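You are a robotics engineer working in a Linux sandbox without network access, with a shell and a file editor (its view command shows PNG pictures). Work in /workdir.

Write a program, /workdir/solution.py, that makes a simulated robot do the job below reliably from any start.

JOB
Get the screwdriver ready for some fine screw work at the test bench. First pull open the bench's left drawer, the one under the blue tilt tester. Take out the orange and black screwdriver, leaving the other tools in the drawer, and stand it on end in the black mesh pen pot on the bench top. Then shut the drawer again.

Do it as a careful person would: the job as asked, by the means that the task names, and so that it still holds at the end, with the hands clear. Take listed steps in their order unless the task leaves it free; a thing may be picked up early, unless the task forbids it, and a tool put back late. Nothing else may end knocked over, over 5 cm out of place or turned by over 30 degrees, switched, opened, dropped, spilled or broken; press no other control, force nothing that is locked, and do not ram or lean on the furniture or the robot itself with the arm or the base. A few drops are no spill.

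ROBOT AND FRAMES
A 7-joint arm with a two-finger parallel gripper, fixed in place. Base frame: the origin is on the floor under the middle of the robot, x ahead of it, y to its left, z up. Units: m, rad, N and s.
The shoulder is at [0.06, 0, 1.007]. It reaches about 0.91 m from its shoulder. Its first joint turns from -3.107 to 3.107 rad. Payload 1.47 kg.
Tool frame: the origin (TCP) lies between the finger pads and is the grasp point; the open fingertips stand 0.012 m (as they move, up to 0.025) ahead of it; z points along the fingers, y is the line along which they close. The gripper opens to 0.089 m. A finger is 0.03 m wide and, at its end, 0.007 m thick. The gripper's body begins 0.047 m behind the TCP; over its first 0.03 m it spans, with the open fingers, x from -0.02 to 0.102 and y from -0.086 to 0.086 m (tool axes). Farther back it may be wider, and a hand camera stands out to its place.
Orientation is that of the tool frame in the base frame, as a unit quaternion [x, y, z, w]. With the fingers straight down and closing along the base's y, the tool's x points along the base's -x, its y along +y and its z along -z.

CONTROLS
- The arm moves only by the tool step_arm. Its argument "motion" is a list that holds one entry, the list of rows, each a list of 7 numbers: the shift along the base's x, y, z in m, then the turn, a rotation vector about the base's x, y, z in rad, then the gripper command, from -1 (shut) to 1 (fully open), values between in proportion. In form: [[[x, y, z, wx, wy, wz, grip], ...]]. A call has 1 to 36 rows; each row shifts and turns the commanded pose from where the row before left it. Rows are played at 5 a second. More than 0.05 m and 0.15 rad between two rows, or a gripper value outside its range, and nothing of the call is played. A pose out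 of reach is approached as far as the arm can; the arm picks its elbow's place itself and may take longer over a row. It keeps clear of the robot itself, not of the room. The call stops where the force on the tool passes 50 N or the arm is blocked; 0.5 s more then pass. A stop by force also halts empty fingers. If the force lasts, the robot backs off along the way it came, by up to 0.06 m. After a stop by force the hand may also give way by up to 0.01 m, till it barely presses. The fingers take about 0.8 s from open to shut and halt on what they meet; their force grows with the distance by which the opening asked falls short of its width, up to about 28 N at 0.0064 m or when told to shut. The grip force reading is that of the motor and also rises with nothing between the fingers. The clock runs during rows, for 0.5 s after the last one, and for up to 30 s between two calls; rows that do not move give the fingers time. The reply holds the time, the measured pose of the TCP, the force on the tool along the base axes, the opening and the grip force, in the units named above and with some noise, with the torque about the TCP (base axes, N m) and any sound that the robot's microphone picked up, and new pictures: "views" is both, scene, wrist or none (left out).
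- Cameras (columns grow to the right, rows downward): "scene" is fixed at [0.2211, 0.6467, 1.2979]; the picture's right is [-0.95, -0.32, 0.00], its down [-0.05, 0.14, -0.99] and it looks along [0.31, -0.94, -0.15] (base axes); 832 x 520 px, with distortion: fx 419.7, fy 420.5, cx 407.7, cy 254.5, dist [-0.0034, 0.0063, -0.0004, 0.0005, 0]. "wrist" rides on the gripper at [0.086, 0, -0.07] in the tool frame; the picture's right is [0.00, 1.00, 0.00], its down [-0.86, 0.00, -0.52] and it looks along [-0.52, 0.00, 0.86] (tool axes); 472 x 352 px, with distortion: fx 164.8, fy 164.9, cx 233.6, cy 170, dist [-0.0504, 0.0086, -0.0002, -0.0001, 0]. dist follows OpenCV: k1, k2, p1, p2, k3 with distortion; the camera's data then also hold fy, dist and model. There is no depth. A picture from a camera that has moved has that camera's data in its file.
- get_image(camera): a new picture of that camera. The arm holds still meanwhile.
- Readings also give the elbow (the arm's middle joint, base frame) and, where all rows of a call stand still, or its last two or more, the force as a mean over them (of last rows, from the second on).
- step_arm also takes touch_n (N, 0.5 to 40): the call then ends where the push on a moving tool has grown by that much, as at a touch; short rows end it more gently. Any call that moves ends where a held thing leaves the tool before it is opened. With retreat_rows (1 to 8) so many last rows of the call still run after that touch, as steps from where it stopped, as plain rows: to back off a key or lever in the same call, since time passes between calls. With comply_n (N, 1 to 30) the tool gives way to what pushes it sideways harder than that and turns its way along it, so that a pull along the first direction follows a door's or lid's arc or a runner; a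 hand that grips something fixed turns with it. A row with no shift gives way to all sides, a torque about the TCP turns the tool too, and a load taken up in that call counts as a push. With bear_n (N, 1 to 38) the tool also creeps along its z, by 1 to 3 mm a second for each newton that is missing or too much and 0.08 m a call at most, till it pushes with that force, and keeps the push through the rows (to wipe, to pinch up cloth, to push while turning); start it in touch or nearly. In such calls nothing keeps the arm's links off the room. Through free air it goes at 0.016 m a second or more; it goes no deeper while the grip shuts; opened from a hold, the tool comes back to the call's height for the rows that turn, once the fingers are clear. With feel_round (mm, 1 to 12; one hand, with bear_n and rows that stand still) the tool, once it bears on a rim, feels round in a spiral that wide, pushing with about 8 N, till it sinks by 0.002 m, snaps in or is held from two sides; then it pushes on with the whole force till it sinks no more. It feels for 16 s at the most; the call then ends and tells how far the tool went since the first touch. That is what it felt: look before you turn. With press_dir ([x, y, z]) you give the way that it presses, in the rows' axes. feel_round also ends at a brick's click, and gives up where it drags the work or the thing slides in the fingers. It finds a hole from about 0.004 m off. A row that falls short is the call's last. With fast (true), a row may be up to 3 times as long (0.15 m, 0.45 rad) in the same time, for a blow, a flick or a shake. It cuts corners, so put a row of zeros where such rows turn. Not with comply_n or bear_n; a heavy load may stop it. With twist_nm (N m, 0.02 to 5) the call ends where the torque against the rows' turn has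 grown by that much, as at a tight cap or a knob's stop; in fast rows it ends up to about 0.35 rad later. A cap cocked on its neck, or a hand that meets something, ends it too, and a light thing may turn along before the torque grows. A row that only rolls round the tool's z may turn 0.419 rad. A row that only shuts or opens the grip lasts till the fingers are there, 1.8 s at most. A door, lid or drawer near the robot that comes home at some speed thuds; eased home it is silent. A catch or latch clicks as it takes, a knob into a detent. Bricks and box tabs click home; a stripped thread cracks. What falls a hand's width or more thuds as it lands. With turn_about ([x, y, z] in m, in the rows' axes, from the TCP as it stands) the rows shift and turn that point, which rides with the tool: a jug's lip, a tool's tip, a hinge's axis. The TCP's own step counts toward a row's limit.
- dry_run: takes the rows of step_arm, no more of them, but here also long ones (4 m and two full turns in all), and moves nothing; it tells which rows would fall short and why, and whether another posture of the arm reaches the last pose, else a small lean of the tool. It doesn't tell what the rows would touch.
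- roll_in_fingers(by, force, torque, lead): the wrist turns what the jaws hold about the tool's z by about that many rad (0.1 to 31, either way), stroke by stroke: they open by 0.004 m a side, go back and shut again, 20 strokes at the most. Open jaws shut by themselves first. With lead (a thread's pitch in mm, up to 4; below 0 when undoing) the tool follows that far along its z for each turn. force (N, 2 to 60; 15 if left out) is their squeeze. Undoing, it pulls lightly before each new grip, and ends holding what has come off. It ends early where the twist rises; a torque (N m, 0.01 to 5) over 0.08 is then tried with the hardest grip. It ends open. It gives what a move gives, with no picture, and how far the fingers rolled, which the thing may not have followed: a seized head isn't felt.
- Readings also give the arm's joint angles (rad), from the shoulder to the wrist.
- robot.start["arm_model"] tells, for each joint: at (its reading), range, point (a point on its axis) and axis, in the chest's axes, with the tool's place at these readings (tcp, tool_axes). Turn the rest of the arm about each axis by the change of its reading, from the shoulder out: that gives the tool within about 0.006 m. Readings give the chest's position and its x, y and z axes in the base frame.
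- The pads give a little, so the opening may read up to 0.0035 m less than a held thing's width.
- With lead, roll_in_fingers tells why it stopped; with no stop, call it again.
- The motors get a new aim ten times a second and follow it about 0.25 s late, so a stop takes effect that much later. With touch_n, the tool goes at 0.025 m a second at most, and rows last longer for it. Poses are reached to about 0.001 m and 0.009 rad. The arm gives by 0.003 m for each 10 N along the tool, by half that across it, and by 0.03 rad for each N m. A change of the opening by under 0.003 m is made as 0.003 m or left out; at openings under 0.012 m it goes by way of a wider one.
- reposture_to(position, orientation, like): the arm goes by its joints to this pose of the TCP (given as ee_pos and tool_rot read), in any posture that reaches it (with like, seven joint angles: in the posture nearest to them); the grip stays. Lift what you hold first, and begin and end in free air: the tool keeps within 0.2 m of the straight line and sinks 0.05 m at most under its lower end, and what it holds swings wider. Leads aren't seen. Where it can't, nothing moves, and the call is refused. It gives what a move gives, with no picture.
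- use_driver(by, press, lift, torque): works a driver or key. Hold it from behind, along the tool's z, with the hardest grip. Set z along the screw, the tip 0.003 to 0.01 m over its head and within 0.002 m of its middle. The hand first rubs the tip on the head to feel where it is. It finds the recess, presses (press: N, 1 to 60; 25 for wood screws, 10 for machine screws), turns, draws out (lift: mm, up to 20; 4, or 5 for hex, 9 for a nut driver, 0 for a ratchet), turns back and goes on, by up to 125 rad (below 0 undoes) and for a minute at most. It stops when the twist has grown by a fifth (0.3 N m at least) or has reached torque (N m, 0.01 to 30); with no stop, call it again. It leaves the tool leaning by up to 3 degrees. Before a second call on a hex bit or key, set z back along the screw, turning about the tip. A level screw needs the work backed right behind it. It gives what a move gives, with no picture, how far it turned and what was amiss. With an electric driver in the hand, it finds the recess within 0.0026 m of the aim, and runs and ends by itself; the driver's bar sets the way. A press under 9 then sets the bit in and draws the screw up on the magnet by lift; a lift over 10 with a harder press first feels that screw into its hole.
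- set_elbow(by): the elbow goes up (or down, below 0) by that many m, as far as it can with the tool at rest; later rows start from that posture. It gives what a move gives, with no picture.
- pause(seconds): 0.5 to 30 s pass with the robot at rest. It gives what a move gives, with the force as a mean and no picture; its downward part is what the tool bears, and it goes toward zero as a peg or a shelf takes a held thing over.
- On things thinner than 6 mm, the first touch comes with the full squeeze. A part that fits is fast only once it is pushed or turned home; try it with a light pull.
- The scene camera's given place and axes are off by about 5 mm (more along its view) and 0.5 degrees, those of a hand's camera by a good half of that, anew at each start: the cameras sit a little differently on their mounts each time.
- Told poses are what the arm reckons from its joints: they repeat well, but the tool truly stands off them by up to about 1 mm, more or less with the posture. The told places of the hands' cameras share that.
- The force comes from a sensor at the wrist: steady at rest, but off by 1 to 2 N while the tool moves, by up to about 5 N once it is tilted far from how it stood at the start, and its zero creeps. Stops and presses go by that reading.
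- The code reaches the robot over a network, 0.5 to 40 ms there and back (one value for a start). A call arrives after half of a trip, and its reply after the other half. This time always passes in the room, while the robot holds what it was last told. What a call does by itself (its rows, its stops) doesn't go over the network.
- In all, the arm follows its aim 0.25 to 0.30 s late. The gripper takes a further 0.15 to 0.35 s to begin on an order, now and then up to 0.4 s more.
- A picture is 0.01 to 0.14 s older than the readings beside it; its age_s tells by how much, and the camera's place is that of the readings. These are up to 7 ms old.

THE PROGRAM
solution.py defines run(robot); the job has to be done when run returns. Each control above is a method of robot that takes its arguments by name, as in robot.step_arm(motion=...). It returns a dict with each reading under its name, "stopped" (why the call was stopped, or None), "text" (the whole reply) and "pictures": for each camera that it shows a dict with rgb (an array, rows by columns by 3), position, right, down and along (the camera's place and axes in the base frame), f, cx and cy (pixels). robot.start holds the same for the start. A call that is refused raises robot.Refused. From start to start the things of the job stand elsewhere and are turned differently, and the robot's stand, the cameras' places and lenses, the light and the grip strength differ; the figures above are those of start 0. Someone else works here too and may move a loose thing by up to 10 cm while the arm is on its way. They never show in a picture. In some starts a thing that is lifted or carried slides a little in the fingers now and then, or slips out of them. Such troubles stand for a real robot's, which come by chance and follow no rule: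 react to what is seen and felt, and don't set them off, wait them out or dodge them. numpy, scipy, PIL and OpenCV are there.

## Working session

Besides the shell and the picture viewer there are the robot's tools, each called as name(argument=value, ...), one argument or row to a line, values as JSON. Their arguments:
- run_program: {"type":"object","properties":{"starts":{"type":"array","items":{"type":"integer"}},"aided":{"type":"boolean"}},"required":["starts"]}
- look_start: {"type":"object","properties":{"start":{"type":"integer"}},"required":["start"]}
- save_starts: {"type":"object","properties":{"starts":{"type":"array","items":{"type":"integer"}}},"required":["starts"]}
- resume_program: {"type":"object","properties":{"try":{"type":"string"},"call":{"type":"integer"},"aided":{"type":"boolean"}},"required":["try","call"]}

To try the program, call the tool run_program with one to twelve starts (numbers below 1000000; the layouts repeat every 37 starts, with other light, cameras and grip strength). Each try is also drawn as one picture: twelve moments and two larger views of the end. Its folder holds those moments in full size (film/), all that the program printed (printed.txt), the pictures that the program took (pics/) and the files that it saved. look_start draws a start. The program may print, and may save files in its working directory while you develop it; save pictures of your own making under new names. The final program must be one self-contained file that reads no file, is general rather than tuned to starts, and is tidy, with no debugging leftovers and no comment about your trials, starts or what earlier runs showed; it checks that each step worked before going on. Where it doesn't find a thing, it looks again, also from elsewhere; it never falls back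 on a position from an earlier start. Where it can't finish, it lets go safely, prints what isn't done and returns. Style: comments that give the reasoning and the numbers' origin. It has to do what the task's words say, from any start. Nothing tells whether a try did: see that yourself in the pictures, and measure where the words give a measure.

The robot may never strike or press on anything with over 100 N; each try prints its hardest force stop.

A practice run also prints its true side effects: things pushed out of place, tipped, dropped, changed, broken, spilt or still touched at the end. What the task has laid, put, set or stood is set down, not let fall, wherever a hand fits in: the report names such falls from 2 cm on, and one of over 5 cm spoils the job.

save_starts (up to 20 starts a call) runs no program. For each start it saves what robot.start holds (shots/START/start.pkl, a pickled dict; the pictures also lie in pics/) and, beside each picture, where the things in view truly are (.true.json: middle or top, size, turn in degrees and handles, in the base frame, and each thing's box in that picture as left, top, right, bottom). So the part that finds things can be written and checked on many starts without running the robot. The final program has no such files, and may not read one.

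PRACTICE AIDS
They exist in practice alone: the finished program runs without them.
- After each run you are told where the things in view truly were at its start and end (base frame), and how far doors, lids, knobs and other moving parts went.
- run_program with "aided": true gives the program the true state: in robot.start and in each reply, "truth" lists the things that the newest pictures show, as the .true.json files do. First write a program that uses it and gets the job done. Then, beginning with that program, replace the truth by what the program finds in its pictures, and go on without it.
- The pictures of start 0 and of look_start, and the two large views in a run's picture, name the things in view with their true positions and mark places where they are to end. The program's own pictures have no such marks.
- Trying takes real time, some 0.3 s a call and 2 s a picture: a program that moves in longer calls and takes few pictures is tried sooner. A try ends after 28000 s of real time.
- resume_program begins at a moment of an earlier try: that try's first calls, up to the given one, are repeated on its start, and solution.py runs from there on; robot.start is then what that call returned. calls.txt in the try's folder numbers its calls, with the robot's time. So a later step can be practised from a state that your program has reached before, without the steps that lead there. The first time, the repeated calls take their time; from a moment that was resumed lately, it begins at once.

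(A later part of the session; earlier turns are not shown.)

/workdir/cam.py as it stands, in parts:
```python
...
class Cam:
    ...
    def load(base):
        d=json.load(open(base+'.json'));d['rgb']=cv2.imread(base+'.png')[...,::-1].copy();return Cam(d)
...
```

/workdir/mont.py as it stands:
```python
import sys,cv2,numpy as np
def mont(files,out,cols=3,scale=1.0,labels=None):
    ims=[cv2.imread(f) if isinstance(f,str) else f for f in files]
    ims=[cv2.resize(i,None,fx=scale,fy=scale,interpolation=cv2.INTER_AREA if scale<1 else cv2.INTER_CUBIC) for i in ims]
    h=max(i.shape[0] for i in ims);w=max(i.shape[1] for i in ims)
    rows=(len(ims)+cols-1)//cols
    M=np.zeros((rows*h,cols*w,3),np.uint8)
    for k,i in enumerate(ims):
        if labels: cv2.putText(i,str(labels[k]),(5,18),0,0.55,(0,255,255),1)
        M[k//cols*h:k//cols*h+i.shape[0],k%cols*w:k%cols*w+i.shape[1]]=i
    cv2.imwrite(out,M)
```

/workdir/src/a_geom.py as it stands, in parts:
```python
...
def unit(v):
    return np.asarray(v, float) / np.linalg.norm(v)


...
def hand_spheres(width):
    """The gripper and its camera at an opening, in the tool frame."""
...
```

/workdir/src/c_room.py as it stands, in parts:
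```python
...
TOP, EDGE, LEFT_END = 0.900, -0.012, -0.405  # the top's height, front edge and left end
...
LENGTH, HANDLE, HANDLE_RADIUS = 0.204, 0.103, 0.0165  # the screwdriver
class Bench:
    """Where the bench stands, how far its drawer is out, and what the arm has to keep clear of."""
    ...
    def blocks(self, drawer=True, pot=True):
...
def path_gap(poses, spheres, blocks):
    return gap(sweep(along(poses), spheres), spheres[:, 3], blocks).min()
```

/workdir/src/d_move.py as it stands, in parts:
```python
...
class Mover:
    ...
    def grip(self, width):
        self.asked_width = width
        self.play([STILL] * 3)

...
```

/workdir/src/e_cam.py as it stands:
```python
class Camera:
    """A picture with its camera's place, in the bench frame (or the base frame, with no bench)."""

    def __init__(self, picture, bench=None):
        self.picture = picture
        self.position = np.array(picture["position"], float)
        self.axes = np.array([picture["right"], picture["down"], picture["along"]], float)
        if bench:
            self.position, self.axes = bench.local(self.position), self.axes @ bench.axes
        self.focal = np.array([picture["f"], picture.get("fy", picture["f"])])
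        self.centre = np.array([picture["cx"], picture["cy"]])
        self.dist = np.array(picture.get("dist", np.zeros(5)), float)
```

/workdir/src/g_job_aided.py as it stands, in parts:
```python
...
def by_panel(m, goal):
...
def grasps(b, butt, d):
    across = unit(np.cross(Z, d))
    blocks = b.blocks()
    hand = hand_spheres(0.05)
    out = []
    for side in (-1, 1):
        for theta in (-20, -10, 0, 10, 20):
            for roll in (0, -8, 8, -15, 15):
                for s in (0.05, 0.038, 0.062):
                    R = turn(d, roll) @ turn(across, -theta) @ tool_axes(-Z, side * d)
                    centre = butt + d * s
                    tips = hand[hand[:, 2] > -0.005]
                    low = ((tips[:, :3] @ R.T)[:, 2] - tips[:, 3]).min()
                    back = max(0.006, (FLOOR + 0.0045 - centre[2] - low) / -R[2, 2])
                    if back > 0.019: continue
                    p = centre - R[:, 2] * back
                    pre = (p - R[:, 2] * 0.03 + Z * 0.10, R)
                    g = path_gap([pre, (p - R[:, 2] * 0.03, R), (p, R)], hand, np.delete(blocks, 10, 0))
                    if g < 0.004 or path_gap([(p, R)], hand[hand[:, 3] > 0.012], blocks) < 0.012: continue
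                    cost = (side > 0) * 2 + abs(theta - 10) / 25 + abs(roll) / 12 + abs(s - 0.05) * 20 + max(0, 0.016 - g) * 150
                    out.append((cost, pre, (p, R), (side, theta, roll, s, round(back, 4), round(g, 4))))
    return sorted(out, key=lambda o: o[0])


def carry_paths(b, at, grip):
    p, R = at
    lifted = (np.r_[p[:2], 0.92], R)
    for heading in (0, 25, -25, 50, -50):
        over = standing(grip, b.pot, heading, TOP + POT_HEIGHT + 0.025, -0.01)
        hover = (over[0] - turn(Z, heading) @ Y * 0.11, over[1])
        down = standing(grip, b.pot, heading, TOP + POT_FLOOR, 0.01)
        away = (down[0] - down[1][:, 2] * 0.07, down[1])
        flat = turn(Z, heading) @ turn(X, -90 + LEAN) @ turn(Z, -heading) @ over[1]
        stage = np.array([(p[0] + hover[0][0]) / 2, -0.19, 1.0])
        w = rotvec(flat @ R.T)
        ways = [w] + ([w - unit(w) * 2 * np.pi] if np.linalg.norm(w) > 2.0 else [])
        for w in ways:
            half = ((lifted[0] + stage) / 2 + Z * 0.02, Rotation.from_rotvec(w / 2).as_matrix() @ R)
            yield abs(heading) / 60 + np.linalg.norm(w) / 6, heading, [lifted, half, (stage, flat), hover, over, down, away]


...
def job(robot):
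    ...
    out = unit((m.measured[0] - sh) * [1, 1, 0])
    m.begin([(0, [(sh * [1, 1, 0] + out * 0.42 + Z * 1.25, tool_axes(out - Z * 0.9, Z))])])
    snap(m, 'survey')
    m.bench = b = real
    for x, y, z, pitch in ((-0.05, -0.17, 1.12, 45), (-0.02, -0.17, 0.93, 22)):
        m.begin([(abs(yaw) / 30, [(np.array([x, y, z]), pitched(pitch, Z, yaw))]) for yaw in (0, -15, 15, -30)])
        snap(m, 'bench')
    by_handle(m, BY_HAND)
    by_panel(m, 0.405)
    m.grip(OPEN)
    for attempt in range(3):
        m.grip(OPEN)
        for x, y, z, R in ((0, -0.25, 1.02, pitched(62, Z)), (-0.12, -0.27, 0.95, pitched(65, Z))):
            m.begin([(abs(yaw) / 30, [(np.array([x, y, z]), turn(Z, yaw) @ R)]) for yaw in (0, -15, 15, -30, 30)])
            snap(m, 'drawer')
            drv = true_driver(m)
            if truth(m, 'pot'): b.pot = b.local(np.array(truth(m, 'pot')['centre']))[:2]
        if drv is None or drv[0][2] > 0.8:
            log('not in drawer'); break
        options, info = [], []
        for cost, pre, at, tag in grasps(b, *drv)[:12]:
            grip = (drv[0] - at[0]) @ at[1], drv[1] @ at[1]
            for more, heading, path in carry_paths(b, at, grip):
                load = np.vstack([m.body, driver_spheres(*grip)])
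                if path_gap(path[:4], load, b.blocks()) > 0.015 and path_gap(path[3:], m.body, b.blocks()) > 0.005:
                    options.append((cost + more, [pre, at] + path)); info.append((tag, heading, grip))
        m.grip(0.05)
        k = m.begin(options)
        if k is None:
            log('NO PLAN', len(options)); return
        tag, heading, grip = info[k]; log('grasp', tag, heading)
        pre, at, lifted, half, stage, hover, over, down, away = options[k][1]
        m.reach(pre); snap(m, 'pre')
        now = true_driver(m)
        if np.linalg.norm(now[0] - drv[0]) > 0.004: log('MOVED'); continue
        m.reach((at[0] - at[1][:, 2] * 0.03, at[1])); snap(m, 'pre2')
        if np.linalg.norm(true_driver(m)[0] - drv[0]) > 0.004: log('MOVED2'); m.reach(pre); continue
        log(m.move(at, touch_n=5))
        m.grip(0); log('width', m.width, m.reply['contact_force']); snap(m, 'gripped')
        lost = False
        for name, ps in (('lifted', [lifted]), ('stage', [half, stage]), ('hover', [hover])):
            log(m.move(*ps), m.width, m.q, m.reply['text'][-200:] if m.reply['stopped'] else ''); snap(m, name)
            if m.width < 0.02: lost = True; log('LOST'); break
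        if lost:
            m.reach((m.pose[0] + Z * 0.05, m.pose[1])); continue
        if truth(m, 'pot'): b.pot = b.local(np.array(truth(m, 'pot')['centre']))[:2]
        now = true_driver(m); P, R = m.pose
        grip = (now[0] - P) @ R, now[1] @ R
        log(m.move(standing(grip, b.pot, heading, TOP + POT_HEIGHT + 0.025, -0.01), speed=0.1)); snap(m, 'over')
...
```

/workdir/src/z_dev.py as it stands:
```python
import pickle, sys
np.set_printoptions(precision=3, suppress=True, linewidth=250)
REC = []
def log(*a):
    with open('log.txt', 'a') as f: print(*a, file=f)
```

```bash
cd /workdir; ls runs/006_start14; for s in 14 9; do cut -c1-230 runs/006_start$s/log.txt; done; python3 -c "
from mont import *
import pickle
R=pickle.load(open('runs/006_start14/rec.pkl','rb'))
mont([r[1]['rgb'][...,::-1].copy() for r in R],'v/a.png',4,1,[r[0] for r in R])
"
```

```text
calls.txt
film
film.png
log.txt
pics
printed.txt
rec.pkl
solution.py
begin 0 1 cost 0.00 total 0.69 ease 2.15 [ 0.077 -0.791 -0.37   2.202 -0.567  0.902  0.413] 1
begin 0 4 cost 0.00 total 0.21 ease 2.59 [ 0.35  -0.659  0.195  2.481 -0.429  0.661  0.799] 1
SNAP bench tcp [-0.05  -0.17   1.121] drv None inhand None pot (array([0.155, 0.019, 0.949]), 0)
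begin 0 4 cost 0.00 total 0.65 ease 1.12 [ 0.61  -0.392 -0.051  2.85  -2.217  0.68   2.552] 1
SNAP bench tcp [-0.02  -0.169  0.93 ] drv None inhand None pot (array([0.155, 0.019, 0.949]), 0)
begin 5 10 cost 0.00 total 0.44 ease 1.01 [ 1.419  0.642 -0.873  2.522 -2.577  0.946  1.889] 1
SNAP handle tcp [-0.    -0.061  0.811] drv None inhand None pot (array([0.155, 0.019, 0.949]), 0)
width 0.0112
slid [ 0.001 -0.143  0.798] 0.0112 t: 33.7
ee_pos: [0.4733, 0.1343, 0.7985]
tool_rot: [0.55, 0.547, 0.446, 0.446]
contact_force: [3.0, 0.4, -0.5]
wrist_torque: [0.22, -0.24, -0.2]
width: 0.0112
finger_force: 22.9
joint angles: [1.443, 0.489, -0.707, 2.747, -2.41, 1.143, 1.799]
elbow: [0.116, 0.1671, 1.2471]
joints allow a turn about the tool's z of: [1.396, -5.236]
chest position: [-0.0, 0.0001, 1.0068]
chest axes: [[1.0, 0.0, -0.0
begin 3 6 cost 0.00 total 0.86 ease 0.98 [ 2.17  -1.182 -1.381  1.978 -1.14   1.581 -0.525] 1
SNAP panel tcp [ 0.    -0.092  0.917] drv None inhand None pot (array([0.155, 0.019, 0.949]), 0)
slid [ 0.    -0.363  0.857] 0.0323 [3.5, -0.2, -0.3]
SNAP panel after tcp [ 0.    -0.358  0.916] drv (array([-0.169, -0.046,  0.762]), array([0.959, 0.284, 0.   ])) inhand (array([0.166, 0.313, 0.155]), array([-0.961,  0.277, -0.004])) pot (array([0.155, 0.019, 0.949]), 0)
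begin 0 5 cost 0.00 total 0.38 ease 1.88 [ 1.355 -1.041 -0.558  2.659 -0.934  1.261  1.201] 1
SNAP drawer tcp [ 0.   -0.25  1.02] drv (array([-0.169, -0.046,  0.762]), array([0.959, 0.284, 0.   ])) inhand (array([ 0.058, -0.17 ,  0.323]), array([0.25 , 0.959, 0.138])) pot (array([0.155, 0.019, 0.949]), 0)
begin 0 5 cost 0.00 total 0.16 ease 2.12 [ 1.523 -0.556 -0.594  2.598 -0.856  0.936  1.464] 1
SNAP drawer tcp [-0.12 -0.27  0.95] drv (array([-0.169, -0.046,  0.762]), array([0.959, 0.284, 0.   ])) inhand (array([ 0.124, -0.049,  0.265]), array([0.26 , 0.958, 0.12 ])) pot (array([0.155, 0.019, 0.949]), 0)
NO PLAN 0
begin 0 1 cost 0.00 total 0.60 ease 1.15 [-0.267 -0.802 -0.391  2.197 -0.604  0.921  0.44 ] 1
begin 0 4 cost 0.00 total 0.16 ease 1.26 [-0.248 -0.669 -0.074  2.493 -0.611  0.674  0.821] 1
SNAP bench tcp [-0.05  -0.17   1.121] drv None inhand None pot (array([0.155, 0.019, 0.949]), 0)
begin 0 4 cost 0.00 total 0.69 ease 1.12 [-0.543 -0.398  0.141  2.828 -2.475  0.536  2.746] 1
SNAP bench tcp [-0.02 -0.17  0.93] drv None inhand None pot (array([0.155, 0.019, 0.949]), 0)
begin 5 10 cost 0.00 total 0.58 ease 1.07 [ 0.82   1.026 -1.092  2.485 -2.706  0.818  2.35 ] 1
SNAP handle tcp [-0.    -0.062  0.811] drv None inhand None pot (array([0.155, 0.019, 0.949]), 0)
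width 0.0113
slid [ 0.001 -0.142  0.799] 0.0113 t: 32.3
ee_pos: [0.43, -0.24, 0.7994]
tool_rot: [0.719, 0.295, 0.241, 0.582]
contact_force: [0.9, -1.6, 3.5]
wrist_torque: [0.0, -0.18, 0.01]
width: 0.0113
finger_force: 27.5
joint angles: [0.944, 0.834, -1.009, 2.723, -2.52, 0.958, 2.185]
elbow: [0.234, 0.1649, 1.1831]
joints allow a turn about the tool's z of: [1.222, -3.316]
chest position: [0.0001, 0.0, 1.0068]
chest axes: [[1.0, 0.0, 0.0], [0
begin 3 6 cost 0.00 total 1.04 ease 0.97 [ 1.34  -1.296 -1.333  1.944 -1.226  1.684 -0.59 ] 2
SNAP panel tcp [ 0.    -0.093  0.916] drv None inhand None pot (array([0.155, 0.019, 0.949]), 0)
slid [-0.    -0.364  0.856] 0.032 [0.6, -1.7, 2.1]
SNAP panel after tcp [-0.    -0.359  0.916] drv None inhand None pot (array([0.155, 0.019, 0.949]), 0)
begin 0 5 cost 0.00 total 0.38 ease 1.89 [ 0.604 -1.202 -0.661  2.657 -1.049  1.377  1.138] 1
SNAP drawer tcp [-0.   -0.25  1.02] drv (array([-0.21 , -0.145,  0.762]), array([-0.301, -0.954,  0.   ])) inhand (array([-0.028, -0.21 ,  0.277]), array([-0.843, -0.303, -0.445])) pot (array([0.155, 0.019, 0.949]), 0)
begin 0 5 cost 0.00 total 0.17 ease 1.95 [ 0.829 -0.76  -0.764  2.641 -1.021  1.065  1.458] 1
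SNAP drawer tcp [-0.12 -0.27  0.95] drv (array([-0.21 , -0.145,  0.762]), array([-0.301, -0.954,  0.   ])) inhand (array([ 0.034, -0.09 ,  0.223]), array([-0.865, -0.301, -0.401])) pot (array([0.155, 0.019, 0.949]), 0)
NO PLAN 0
```

View /workdir/v/a.png

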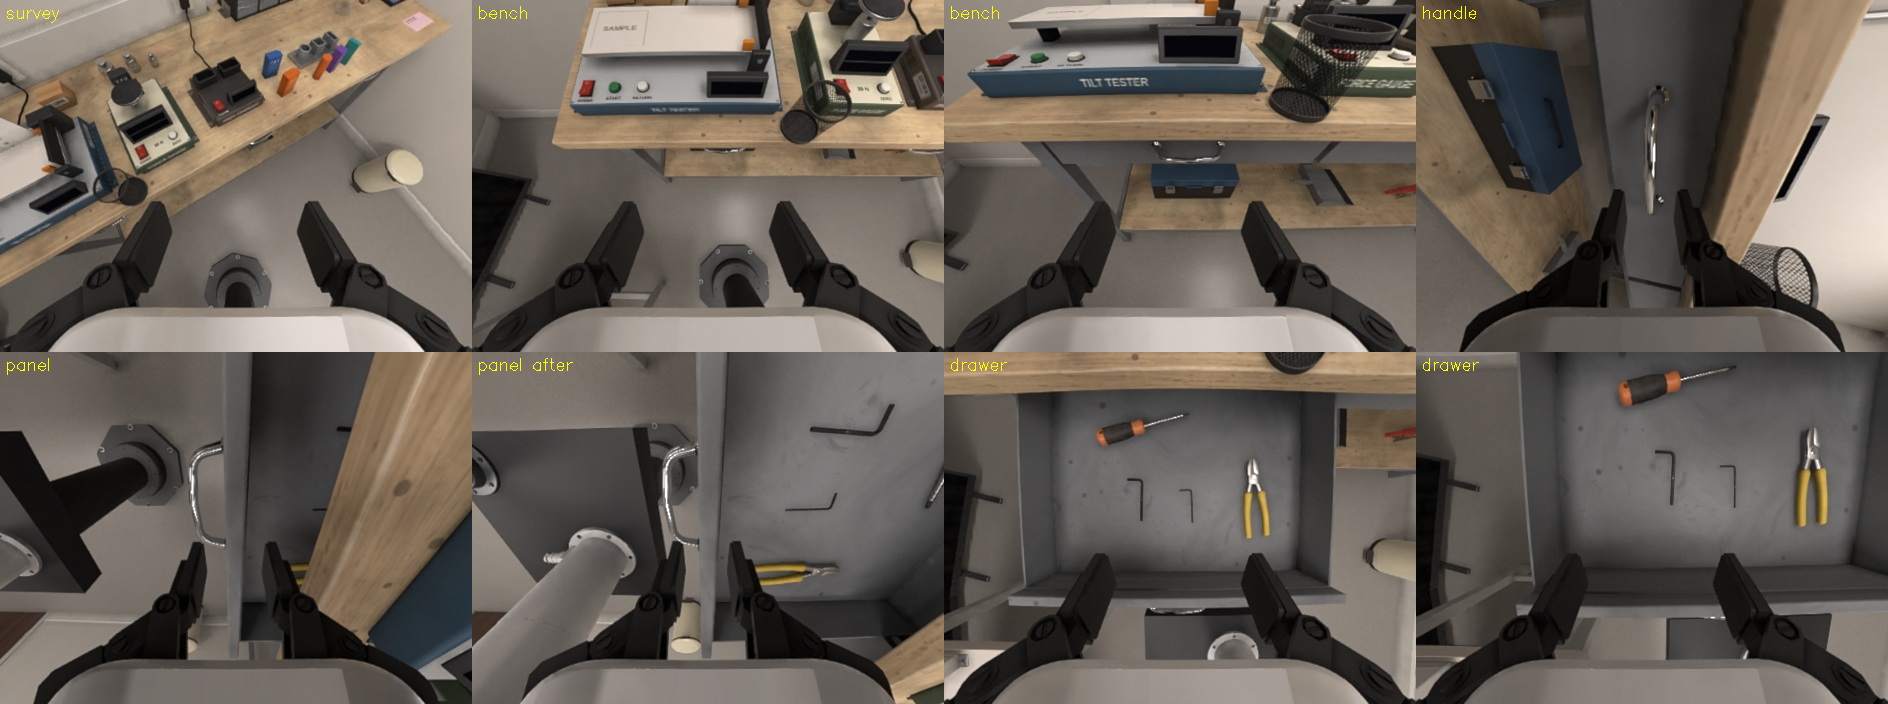

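```bash
cd /workdir; python3 - <<'E'
s=open('src/g_job_aided.py').read()
s=s.replace("hand = hand_spheres(0.05)","hand = hand_spheres(0.044)").replace("m.grip(0.05)\n        k =","m.grip(0.044)\n        k =")
s=s.replace("(0, -8, 8, -15, 15)","(0, -8, 8, -15, 15, -22, 22)").replace("(0.05, 0.038, 0.062)","(0.05, 0.035, 0.065)").replace("FLOOR + 0.0045","FLOOR + 0.003").replace("back > 0.019","back > 0.021").replace("blocks) < 0.012: continue","blocks) < 0.005: continue").replace("g < 0.004","g < 0.003")
s=s.replace("by_panel(m, 0.405)","by_panel(m, 0.413)")
s=s.replace("if path_gap(path[:4], load, b.blocks()) > 0.015 and","if path_gap(path[:4], load, b.blocks()) > 0.015 and path_gap([at, path[0]], load, np.delete(b.blocks(), 10, 0)) > 0.002 and")
s=s.replace("    lifted = (np.r_[p[:2], 0.92], R)\n","""    up = (p + Z * 0.025, R)
    ends = np.array([p + R @ grip[0], p + R @ (grip[0] + grip[1] * LENGTH)])
    out = min(0, EDGE - 0.05 - ends[:, 1].max(), -0.1 - p[1])
    clear = (p + Z * 0.03 + Y * out - R[:, 2] * 0.01, R)
    lifted = (np.r_[clear[0][:2], 0.92] - R[:, 2] * [0.03, 0.03, 0], R)
""").replace("[lifted, half, (stage, flat), hover, over, down, away]","[up, clear, lifted, half, (stage, flat), hover, over, down, away]")
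s=s.replace("path_gap(path[:4], load","path_gap(path[2:6], load").replace("[at, path[0]]","[at] + path[:3]").replace("path[3:], m.body","path[5:], m.body")
s=s.replace("pre, at, lifted, half","pre, at, up, clear, lifted, half").replace("('lifted', [lifted])","('lifted', [up, clear, lifted])")
s=s.replace("pre = (p - R[:, 2] * 0.03 + Z * 0.10, R)","pre = (p - R[:, 2] * 0.11, R)")
open('src/g_job_aided.py','w').write(s)
E
cat > mk_aided.sh <<'E'
cat src/a_geom.py src/z_dev.py src/b_arm.py src/c_room.py src/d_move.py src/e_cam.py src/g_job_aided.py > solution.py
E
sh mk_aided.sh; python3 -c "
from solution import *
b=Bench(0,0,0);b.opened=0.413;b.pot=np.array([.155,.019])
for butt,d in (([-0.169,-0.055,.762],[0.959,0.284,0]),([-0.21,-0.153,.762],[-0.301,-0.954,0])):
    for g in grasps(b,np.array(butt),unit(d))[:4]: print(g[0],g[3])
"
```

```text
1.7750167451945715 (-1, 10, -15, 0.035, np.float64(0.02), np.float64(0.0145))
2.1518009296222873 (-1, 10, -15, 0.05, np.float64(0.02), np.float64(0.01))
2.402332966836612 (-1, 20, -8, 0.035, np.float64(0.0187), np.float64(0.0091))
2.476029649226133 (-1, 10, -8, 0.035, np.float64(0.0169), np.float64(0.0059))
```

run_program(
  starts=[0,1,2,3,4,5,9,14],
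  aided=true,
)

```text
start 0: the program crashed; ended at 7 s after 6 calls; force stops 0; side effects: none; picture: runs/007_start0/film.png
truly, at the start (base frame, m): left test bench drawer middle [0.731, -0.469, 0.778], slid to 0.0 (shut 0.0, open 0.415); pen pot middle [0.506, -0.463, 0.949], turned -45.0 degrees
truly, at the end (base frame, m): left test bench drawer middle [0.731, -0.469, 0.778], slid to 0.0 (shut 0.0, open 0.415); pen pot middle [0.506, -0.463, 0.949], turned -45.0 degrees
truly, parts that move: left test bench drawer slides from 0 (shut) to 415 (open) mm: 0 at the start, 0 to 0 on the way, 0 at the end
Traceback (most recent call last):
  File "solution.py", line 531, in run
    job(robot)
    ~~~^^^^^^^
  File "solution.py", line 543, in job
    m.begin([(0, [(sh * [1, 1, 0] + out * 0.42 + Z * 1.25, tool_axes(out - Z * 0.9, Z))])])
    ~~~~~~~^^^^^^^^^^^^^^^^^^^^^^^^^^^^^^^^^^^^^^^^^^^^^^^^^^^^^^^^^^^^^^^^^^^^^^^^^^^^^^^^
  File "solution.py", line 362, in begin
    self.swing(way)
    ~~~~~~~~~~^^^^^
  File "solution.py", line 340, in swing
    raise Trouble("the arm did not take the posture asked")
<run_path>.Trouble: the arm did not take the posture asked

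start 1: the program ran to its end; ended at 184 s after 123 calls; force stops 0; side effects: none; picture: runs/007_start1/film.png
truly, at the start (base frame, m): left test bench drawer middle [0.185, -0.849, 0.778], slid to 0.0 (shut 0.0, open 0.415); pen pot middle [0.03, -0.685, 0.949], turned -90.0 degrees
truly, at the end (base frame, m): left test bench drawer middle [0.185, -0.849, 0.778], slid to 0.0 (shut 0.0, open 0.415); cross screwdriver middle [0.03, -0.716, 1.006], turned 91.0 degrees; pen pot middle [0.03, -0.685, 0.949], turned -90.0 degrees; gauge power switch middle [-0.05, -0.756, 0.95], turned to -7.0 degrees (shut -7.0, open 7.0); zero key middle [-0.145, -0.756, 0.948], slid to -0.0 (shut 0.0, open 0.005); return key middle [0.365, -0.756, 0.943], slid to -0.0 (shut 0.0, open 0.005); gauge pad middle [-0.1, -0.884, 1.018], slid to -0.0 (shut 0.0, open 0.02); tilt plate middle [0.283, -0.87, 0.978], turned to -0.0 degrees (shut 0.0, open 45.0)
truly, parts that move: left test bench drawer slides from 0 (shut) to 415 (open) mm: 0 at the start, 0 to 413.2 on the way, 0 at the end; return key slides from 0 (shut) to 5 (open) mm: -0 at the start, -0 to -0 on the way, -0 at the end; start key slides from 0 (shut) to 5 (open) mm: -0 at the start, -0 to -0 on the way, -0 at the end; tilt tester power switch turns from -7 (shut) to 7 (open) degrees: -7 at the start, -7 to -7 on the way, -7 at the end; tilt plate turns from 0 (shut) to 45 (open) degrees: -0 at the start, -0 to -0 on the way, -0 at the end; gauge power switch turns from -7 (shut) to 7 (open) degrees: -7 at the start, -7 to -7 on the way, -7 at the end; zero key slides from 0 (shut) to 5 (open) mm: -0 at the start, -0 to -0 on the way, -0 at the end; gauge pad slides from 0 (shut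) to 20 (open) mm: -0 at the start, -0 to -0 on the way, -0 at the end

start 2: the program crashed; ended at 5 s after 4 calls; force stops 0; side effects: none; picture: runs/007_start2/film.png
truly, at the start (base frame, m): left test bench drawer middle [0.135, -0.899, 0.778], slid to 0.0 (shut 0.0, open 0.415); pen pot middle [-0.02, -0.735, 0.949], turned -90.0 degrees
truly, at the end (base frame, m): left test bench drawer middle [0.135, -0.899, 0.778], slid to 0.0 (shut 0.0, open 0.415); pen pot middle [-0.02, -0.735, 0.949], turned -90.0 degrees
truly, parts that move: left test bench drawer slides from 0 (shut) to 415 (open) mm: 0 at the start, 0 to 0 on the way, 0 at the end
Traceback (most recent call last):
  File "solution.py", line 531, in run
    job(robot)
    ~~~^^^^^^^
  File "solution.py", line 543, in job
    m.begin([(0, [(sh * [1, 1, 0] + out * 0.42 + Z * 1.25, tool_axes(out - Z * 0.9, Z))])])
    ~~~~~~~^^^^^^^^^^^^^^^^^^^^^^^^^^^^^^^^^^^^^^^^^^^^^^^^^^^^^^^^^^^^^^^^^^^^^^^^^^^^^^^^
  File "solution.py", line 362, in begin
    self.swing(way)
    ~~~~~~~~~~^^^^^
  File "solution.py", line 340, in swing
    raise Trouble("the arm did not take the posture asked")
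<run_path>.Trouble: the arm did not take the posture asked

start 3: the program ran to its end; ended at 164 s after 115 calls; force stops 0; side effects: none; picture: runs/007_start3/film.png
truly, at the start (base frame, m): left test bench drawer middle [0.185, -0.849, 0.778], slid to 0.0 (shut 0.0, open 0.415); pen pot middle [0.03, -0.685, 0.949], turned -90.0 degrees
truly, at the end (base frame, m): left test bench drawer middle [0.185, -0.849, 0.778], slid to 0.0001 (shut 0.0, open 0.415); cross screwdriver middle [0.029, -0.717, 1.004], turned 79.0 degrees; pen pot middle [0.03, -0.684, 0.949], turned -90.0 degrees; gauge power switch middle [-0.05, -0.756, 0.95], turned to -7.0 degrees (shut -7.0, open 7.0); zero key middle [-0.145, -0.756, 0.948], slid to -0.0 (shut 0.0, open 0.005); return key middle [0.365, -0.756, 0.943], slid to -0.0 (shut 0.0, open 0.005); gauge pad middle [-0.1, -0.884, 1.018], slid to -0.0 (shut 0.0, open 0.02); tilt plate middle [0.283, -0.87, 0.978], turned to -0.0 degrees (shut 0.0, open 45.0)
truly, parts that move: left test bench drawer slides from 0 (shut) to 415 (open) mm: 0 at the start, 0 to 413.4 on the way, 0.1 at the end; return key slides from 0 (shut) to 5 (open) mm: -0 at the start, -0 to -0 on the way, -0 at the end; start key slides from 0 (shut) to 5 (open) mm: -0 at the start, -0 to -0 on the way, -0 at the end; tilt tester power switch turns from -7 (shut) to 7 (open) degrees: -7 at the start, -7 to -7 on the way, -7 at the end; tilt plate turns from 0 (shut) to 45 (open) degrees: -0 at the start, -0 to -0 on the way, -0 at the end; gauge power switch turns from -7 (shut) to 7 (open) degrees: -7 at the start, -7 to -7 on the way, -7 at the end; zero key slides from 0 (shut) to 5 (open) mm: -0 at the start,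 -0 to -0 on the way, -0 at the end; gauge pad slides from 0 (shut) to 20 (open) mm: -0 at the start, -0 to -0 on the way, -0 at the end

start 4: the program crashed; ended at 5 s after 4 calls; force stops 0; side effects: none; picture: runs/007_start4/film.png
truly, at the start (base frame, m): left test bench drawer middle [0.235, -0.849, 0.778], slid to 0.0 (shut 0.0, open 0.415); pen pot middle [0.08, -0.685, 0.949], turned -90.0 degrees
truly, at the end (base frame, m): left test bench drawer middle [0.235, -0.849, 0.778], slid to 0.0 (shut 0.0, open 0.415); pen pot middle [0.08, -0.685, 0.949], turned -90.0 degrees
truly, parts that move: left test bench drawer slides from 0 (shut) to 415 (open) mm: 0 at the start, 0 to 0 on the way, 0 at the end
Traceback (most recent call last):
  File "solution.py", line 531, in run
    job(robot)
    ~~~^^^^^^^
  File "solution.py", line 543, in job
    m.begin([(0, [(sh * [1, 1, 0] + out * 0.42 + Z * 1.25, tool_axes(out - Z * 0.9, Z))])])
    ~~~~~~~^^^^^^^^^^^^^^^^^^^^^^^^^^^^^^^^^^^^^^^^^^^^^^^^^^^^^^^^^^^^^^^^^^^^^^^^^^^^^^^^
  File "solution.py", line 362, in begin
    self.swing(way)
    ~~~~~~~~~~^^^^^
  File "solution.py", line 340, in swing
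    raise Trouble("the arm did not take the posture asked")
<run_path>.Trouble: the arm did not take the posture asked

start 5: the program ran to its end; ended at 196 s after 129 calls; force stops 0; side effects: none; picture: runs/007_start5/film.png
truly, at the start (base frame, m): left test bench drawer middle [0.185, -0.899, 0.778], slid to 0.0 (shut 0.0, open 0.415); pen pot middle [0.03, -0.735, 0.949], turned -90.0 degrees
truly, at the end (base frame, m): left test bench drawer middle [0.185, -0.899, 0.778], slid to 0.0 (shut 0.0, open 0.415); cross screwdriver middle [0.03, -0.768, 1.004], turned 90.0 degrees; pen pot middle [0.03, -0.735, 0.949], turned -90.0 degrees; gauge power switch middle [-0.05, -0.806, 0.95], turned to -7.0 degrees (shut -7.0, open 7.0); zero key middle [-0.145, -0.806, 0.948], slid to -0.0 (shut 0.0, open 0.005); return key middle [0.365, -0.806, 0.943], slid to -0.0 (shut 0.0, open 0.005); gauge pad middle [-0.1, -0.934, 1.018], slid to -0.0 (shut 0.0, open 0.02); tilt plate middle [0.283, -0.92, 0.978], turned to -0.0 degrees (shut 0.0, open 45.0)
truly, parts that move: left test bench drawer slides from 0 (shut) to 415 (open) mm: 0 at the start, 0 to 413.2 on the way, 0 at the end; return key slides from 0 (shut) to 5 (open) mm: -0 at the start, -0 to -0 on the way, -0 at the end; start key slides from 0 (shut) to 5 (open) mm: -0 at the start, -0 to -0 on the way, -0 at the end; tilt tester power switch turns from -7 (shut) to 7 (open) degrees: -7 at the start, -7 to -7 on the way, -7 at the end; tilt plate turns from 0 (shut) to 45 (open) degrees: -0 at the start, -0 to -0 on the way, -0 at the end; gauge power switch turns from -7 (shut) to 7 (open) degrees: -7 at the start, -7 to -7 on the way, -7 at the end; zero key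 slides from 0 (shut) to 5 (open) mm: -0 at the start, -0 to -0 on the way, -0 at the end; gauge pad slides from 0 (shut) to 20 (open) mm: -0 at the start, -0 to -0 on the way, -0 at the end

start 9: the program ran to its end; ended at 167 s after 117 calls; force stops 0; side effects: none; picture: runs/007_start9/film.png
truly, at the start (base frame, m): left test bench drawer middle [0.661, -0.469, 0.778], slid to 0.0 (shut 0.0, open 0.415); pen pot middle [0.435, -0.463, 0.949], turned -45.0 degrees; gauge power switch middle [0.429, -0.57, 0.95], turned to -7.0 degrees (shut -7.0, open 7.0)
truly, at the end (base frame, m): left test bench drawer middle [0.661, -0.469, 0.778], slid to 0.0 (shut 0.0, open 0.415); cross screwdriver middle [0.458, -0.484, 1.006], turned 137.0 degrees; pen pot middle [0.435, -0.463, 0.949], turned -45.0 degrees; gauge power switch middle [0.429, -0.57, 0.95], turned to -7.0 degrees (shut -7.0, open 7.0); zero key middle [0.362, -0.637, 0.948], slid to -0.0 (shut 0.0, open 0.005); return key middle [0.722, -0.276, 0.943], slid to -0.0 (shut 0.0, open 0.005); gauge pad middle [0.484, -0.696, 1.018], slid to -0.0 (shut 0.0, open 0.02); tilt plate middle [0.745, -0.415, 0.978], turned to -0.0 degrees (shut 0.0, open 45.0)
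truly, parts that move: left test bench drawer slides from 0 (shut) to 415 (open) mm: 0 at the start, 0 to 413.9 on the way, 0 at the end; gauge power switch turns from -7 (shut) to 7 (open) degrees: -7 at the start, -7 to -7 on the way, -7 at the end; zero key slides from 0 (shut) to 5 (open) mm: -0 at the start, -0 to -0 on the way, -0 at the end; return key slides from 0 (shut) to 5 (open) mm: -0 at the start, -0 to -0 on the way, -0 at the end; start key slides from 0 (shut) to 5 (open) mm: -0 at the start, -0 to -0 on the way, -0 at the end; tilt tester power switch turns from -7 (shut) to 7 (open) degrees: -7 at the start, -7 to -7 on the way, -7 at the end; tilt plate turns from 0 (shut) to 45 (open) degrees: -0 at the start, -0 to -0 on the way, -0 at the end; gauge pad slides from 0 (shut) to 20 (open) mm: -0 at the start, -0 to -0 on the way, -0 at the end

start 14: the program ran to its end; ended at 78 s after 56 calls; force stops 0; side effects: none; picture: runs/007_start14/film.png
truly, at the start (base frame, m): left test bench drawer middle [0.799, 0.135, 0.778], slid to 0.0 (shut 0.0, open 0.415); pen pot middle [0.635, -0.02, 0.949], turned 0.0 degrees
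truly, at the end (base frame, m): left test bench drawer middle [0.386, 0.135, 0.778], slid to 0.413 (shut 0.0, open 0.415); cross screwdriver middle [0.59, 0.206, 0.762], turned -73.0 degrees; pen pot middle [0.635, -0.02, 0.949], turned 0.0 degrees; thick hex key middle [0.431, 0.23, 0.749], turned -2.0 degrees; thin hex key middle [0.416, 0.115, 0.749], turned 2.0 degrees; return key middle [0.706, 0.315, 0.943], slid to -0.0 (shut 0.0, open 0.005); pliers middle [0.433, -0.045, 0.755], turned 6.0 degrees; start key middle [0.706, 0.375, 0.943], slid to -0.0 (shut 0.0, open 0.005); tilt tester power switch middle [0.706, 0.435, 0.945], turned to -7.0 degrees (shut -7.0, open 7.0)
truly, parts that move: left test bench drawer slides from 0 (shut) to 415 (open) mm: 0 at the start, 0 to 413 on the way, 413 at the end; zero key slides from 0 (shut) to 5 (open) mm: -0 at the start, -0 to -0 on the way, -0 at the end; gauge power switch turns from -7 (shut) to 7 (open) degrees: -7 at the start, -7 to -7 on the way, -7 at the end; return key slides from 0 (shut) to 5 (open) mm: -0 at the start, -0 to -0 on the way, -0 at the end; start key slides from 0 (shut) to 5 (open) mm: -0 at the start, -0 to -0 on the way, -0 at the end; tilt tester power switch turns from -7 (shut) to 7 (open) degrees: -7 at the start, -7 to -7 on the way, -7 at the end; tilt plate turns from 0 (shut) to 45 (open) degrees: -0 at the start, -0 to -0 on the way, -0 at the end; gauge pad slides from 0 (shut) to 20 (open) mm: -0 at the start, -0 to -0 on the way, -0 at the end
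```

```bash
cd /workdir; for s in 0 2 4; do cat runs/007_start$s/log.txt runs/007_start$s/calls.txt; done; sed -n '/^grasp/,$p' runs/007_start1/log.txt | sed 's/array//g' | cut -c1-260 | grep -v -E '^(ee_pos|tool_rot|wrist_t|finger_f|joint|elbow|chest|width:)'; grep END runs/007*/log.txt; python3 -c "
from mont import *
import pickle
R=pickle.load(open('runs/007_start1/rec.pkl','rb'))[8:]
mont([r[1]['rgb'][...,::-1].copy() for r in R],'v/a.png',4,1,[r[0] for r in R])
"
```

```text
begin 0 1 cost 0.00 total 0.78 ease 2.35 [-1.844 -1.228  0.55   2.116  1.308  1.593 -0.837] 1
1 1.8 s reposture_to
2 2.5 s step_arm
3 4.3 s reposture_to
4 5.0 s step_arm
5 6.7 s reposture_to
6 7.5 s step_arm
begin 0 1 cost 0.00 total 0.59 ease 1.06 [-0.244 -0.976 -0.547  2.154 -0.975  1.184  0.682] 1
1 1.5 s reposture_to
2 2.2 s step_arm
3 4.0 s reposture_to
4 4.7 s step_arm
begin 0 1 cost 0.00 total 0.61 ease 2.19 [ 0.08  -1.014 -0.56   2.146 -1.035  1.243  0.714] 1
1 1.6 s reposture_to
2 2.3 s step_arm
3 4.1 s reposture_to
4 4.9 s step_arm
grasp (-1, 20, 0, 0.035, np.float64(0.0149), np.float64(0.0182)) 0
SNAP pre tcp [-0.095 -0.093  0.879] drv (([-0.101, -0.088,  0.762]), ([-0.827,  0.563,  0.   ])) inhand (([ 0.034, -0.   ,  0.113]), ([-0.938, -0.   ,  0.346])) pot (([0.155, 0.019, 0.949]), 0)
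SNAP pre2 tcp [-0.117 -0.077  0.804] drv (([-0.101, -0.088,  0.762]), ([-0.827,  0.563,  0.   ])) inhand (([ 0.033, -0.   ,  0.033]), ([-0.938,  0.002,  0.346])) pot (([0.155, 0.019, 0.949]), 0)
None
width 0.0335 [-0.4, 0.7, 2.2]
SNAP gripped tcp [-0.126 -0.072  0.777] drv (([-0.101, -0.088,  0.762]), ([-0.827,  0.563,  0.   ])) inhand (([ 0.033, -0.   ,  0.003]), ([-0.938,  0.002,  0.347])) pot (([0.155, 0.019, 0.949]), 0)
None 0.0335 [-1.154  0.147 -0.017  2.105  0.335  0.618  2.323] 
SNAP lifted tcp [-0.114 -0.168  0.92 ] drv (([-0.089, -0.185,  0.905]), ([-0.821,  0.571,  0.   ])) inhand (([0.034, 0.001, 0.003]), ([-0.938, -0.01 ,  0.346])) pot (([0.155, 0.019, 0.949]), 0)
None 0.0335 [-1.436  0.349  0.077  1.464  0.04   1.674  0.208] 
SNAP stage tcp [ 0.014 -0.19   1.   ] drv (([ 0.015, -0.16 ,  0.984]), ([-0.   , -1.   ,  0.018])) inhand (([0.033, 0.001, 0.005]), ([-0.944, -0.004,  0.329])) pot (([0.155, 0.019, 0.949]), 0)
None 0.0332 [-1.524 -0.211 -0.091  2.117  0.094  0.23  -0.133] 
SNAP hover tcp [ 0.154 -0.078  1.197] drv (([ 0.155, -0.057,  1.221]), ([ 0.   , -0.23 , -0.973])) inhand (([0.032, 0.001, 0.005]), ([-0.946, -0.003,  0.324])) pot (([0.155, 0.019, 0.949]), 0)
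None
SNAP over tcp [0.153 0.031 1.197] drv (([0.154, 0.053, 1.223]), ([ 0.   , -0.213, -0.977])) inhand (([0.033, 0.001, 0.006]), ([-0.946, -0.006,  0.324])) pot (([0.155, 0.019, 0.949]), 0)
None
SNAP in tcp [0.153 0.031 1.095] drv (([0.153, 0.051, 1.12 ]), ([ 0.018, -0.193, -0.981])) inhand (([0.031, 0.   , 0.004]), ([-0.939,  0.011,  0.344])) pot (([0.155, 0.019, 0.949]), 0)
None
stopped in row 8: the force on the tool changed by as much as was asked; the commanded pose now lies on the row's line, as far along as the tool got [-0.3, 0.2, 0.7]
SNAP down tcp [0.154 0.05  1.081] drv (([0.153, 0.07 , 1.106]), ([ 0.018, -0.196, -0.98 ])) inhand (([ 0.032, -0.   ,  0.004]), ([-0.94 ,  0.013,  0.341])) pot (([0.155, 0.019, 0.949]), 0)
SNAP let go tcp [0.154 0.05  1.081] drv (([0.153, 0.072, 1.106]), ([ 0.018, -0.213, -0.977])) inhand (([ 0.032, -0.   ,  0.006]), ([-0.947,  0.012,  0.322])) pot (([0.155, 0.019, 0.949]), 0)
SNAP away tcp [ 0.154 -0.019  1.122] drv (([0.153, 0.072, 1.106]), ([ 0.018, -0.213, -0.977])) inhand (([ 0.033, -0.001,  0.086]), ([-0.946,  0.012,  0.324])) pot (([0.155, 0.019, 0.949]), 0)
begin 3 6 cost 0.00 total 0.39 ease 1.30 [-1.239 -0.437  0.06   2.615  0.03   0.962 -1.202] 1
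SNAP panel tcp [-0.    -0.365  0.916] drv None inhand None pot (([0.155, 0.019, 0.949]), 0)
slid [ 0.    -0.087  0.856] 0.0328 [0.0, 3.5, 0.6]
SNAP panel after tcp [ 0.    -0.093  0.915] drv None inhand None pot (([0.155, 0.019, 0.949]), 0)
begin 0 10 cost 0.00 total 0.74 ease 1.02 [-0.522  0.4   -0.525  2.656 -2.604  1.143 -1.469] 2
SNAP handle tcp [ 0.    -0.202  0.81 ] drv (([0.153, 0.072, 1.106]), ([ 0.018, -0.213, -0.977])) inhand (([ 0.154, -0.346,  0.205]), ([ 0.016,  1.   , -0.002])) pot (([0.155, 0.019, 0.949]), 0)
width 0.0112
slid [0.    0.001 0.799] 0.0108 t: 165.6
contact_force: [-1.2, 0.2, 0.3]
begin 0 4 cost 0.00 total 0.85 ease 1.81 [-0.037 -1.278 -0.927  2.398 -1.691  1.197  1.038] 2
SNAP end tcp [ 0.1  -0.17  1.12] drv (([0.153, 0.072, 1.106]), ([ 0.018, -0.213, -0.977])) inhand (([0.126, 0.054, 0.206]), ([-0.924,  0.016,  0.383])) pot (([0.155, 0.019, 0.949]), 0)
END {'name': 'cross screwdriver', 'centre': [0.03, -0.716, 1.006], 'size': [0.204, 0.034, 0.031], 'yaw': 91.0, 'tilt': 79, 'foot_top_z': [0.903, 1.109], 'handles': [[0.031, -0.728, 1.061]]}
runs/007_start1/log.txt:END {'name': 'cross screwdriver', 'centre': [0.03, -0.716, 1.006], 'size': [0.204, 0.034, 0.031], 'yaw': 91.0, 'tilt': 79, 'foot_top_z': [0.903, 1.109], 'handles': [[0.031, -0.728, 1.061]]}
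runs/007_start3/log.txt:END {'name': 'cross screwdriver', 'centre': [0.029, -0.717, 1.004], 'size': [0.204, 0.034, 0.031], 'yaw': 79.0, 'tilt': 44, 'foot_top_z': [0.92, 1.087], 'handles': [[0.021, -0.758, 1.042]]}
runs/007_start5/log.txt:END {'name': 'cross screwdriver', 'centre': [0.03, -0.768, 1.004], 'size': [0.204, 0.034, 0.031], 'yaw': 90.0, 'tilt': 42, 'foot_top_z': [0.924, 1.085], 'handles': [[0.03, -0.811, 1.041]]}
runs/007_start9/log.txt:END {'name': 'cross screwdriver', 'centre': [0.458, -0.484, 1.006], 'size': [0.204, 0.034, 0.031], 'yaw': 137.0, 'tilt': 78, 'foot_top_z': [0.902, 1.11], 'handles': [[0.467, -0.493, 1.061]]}
```

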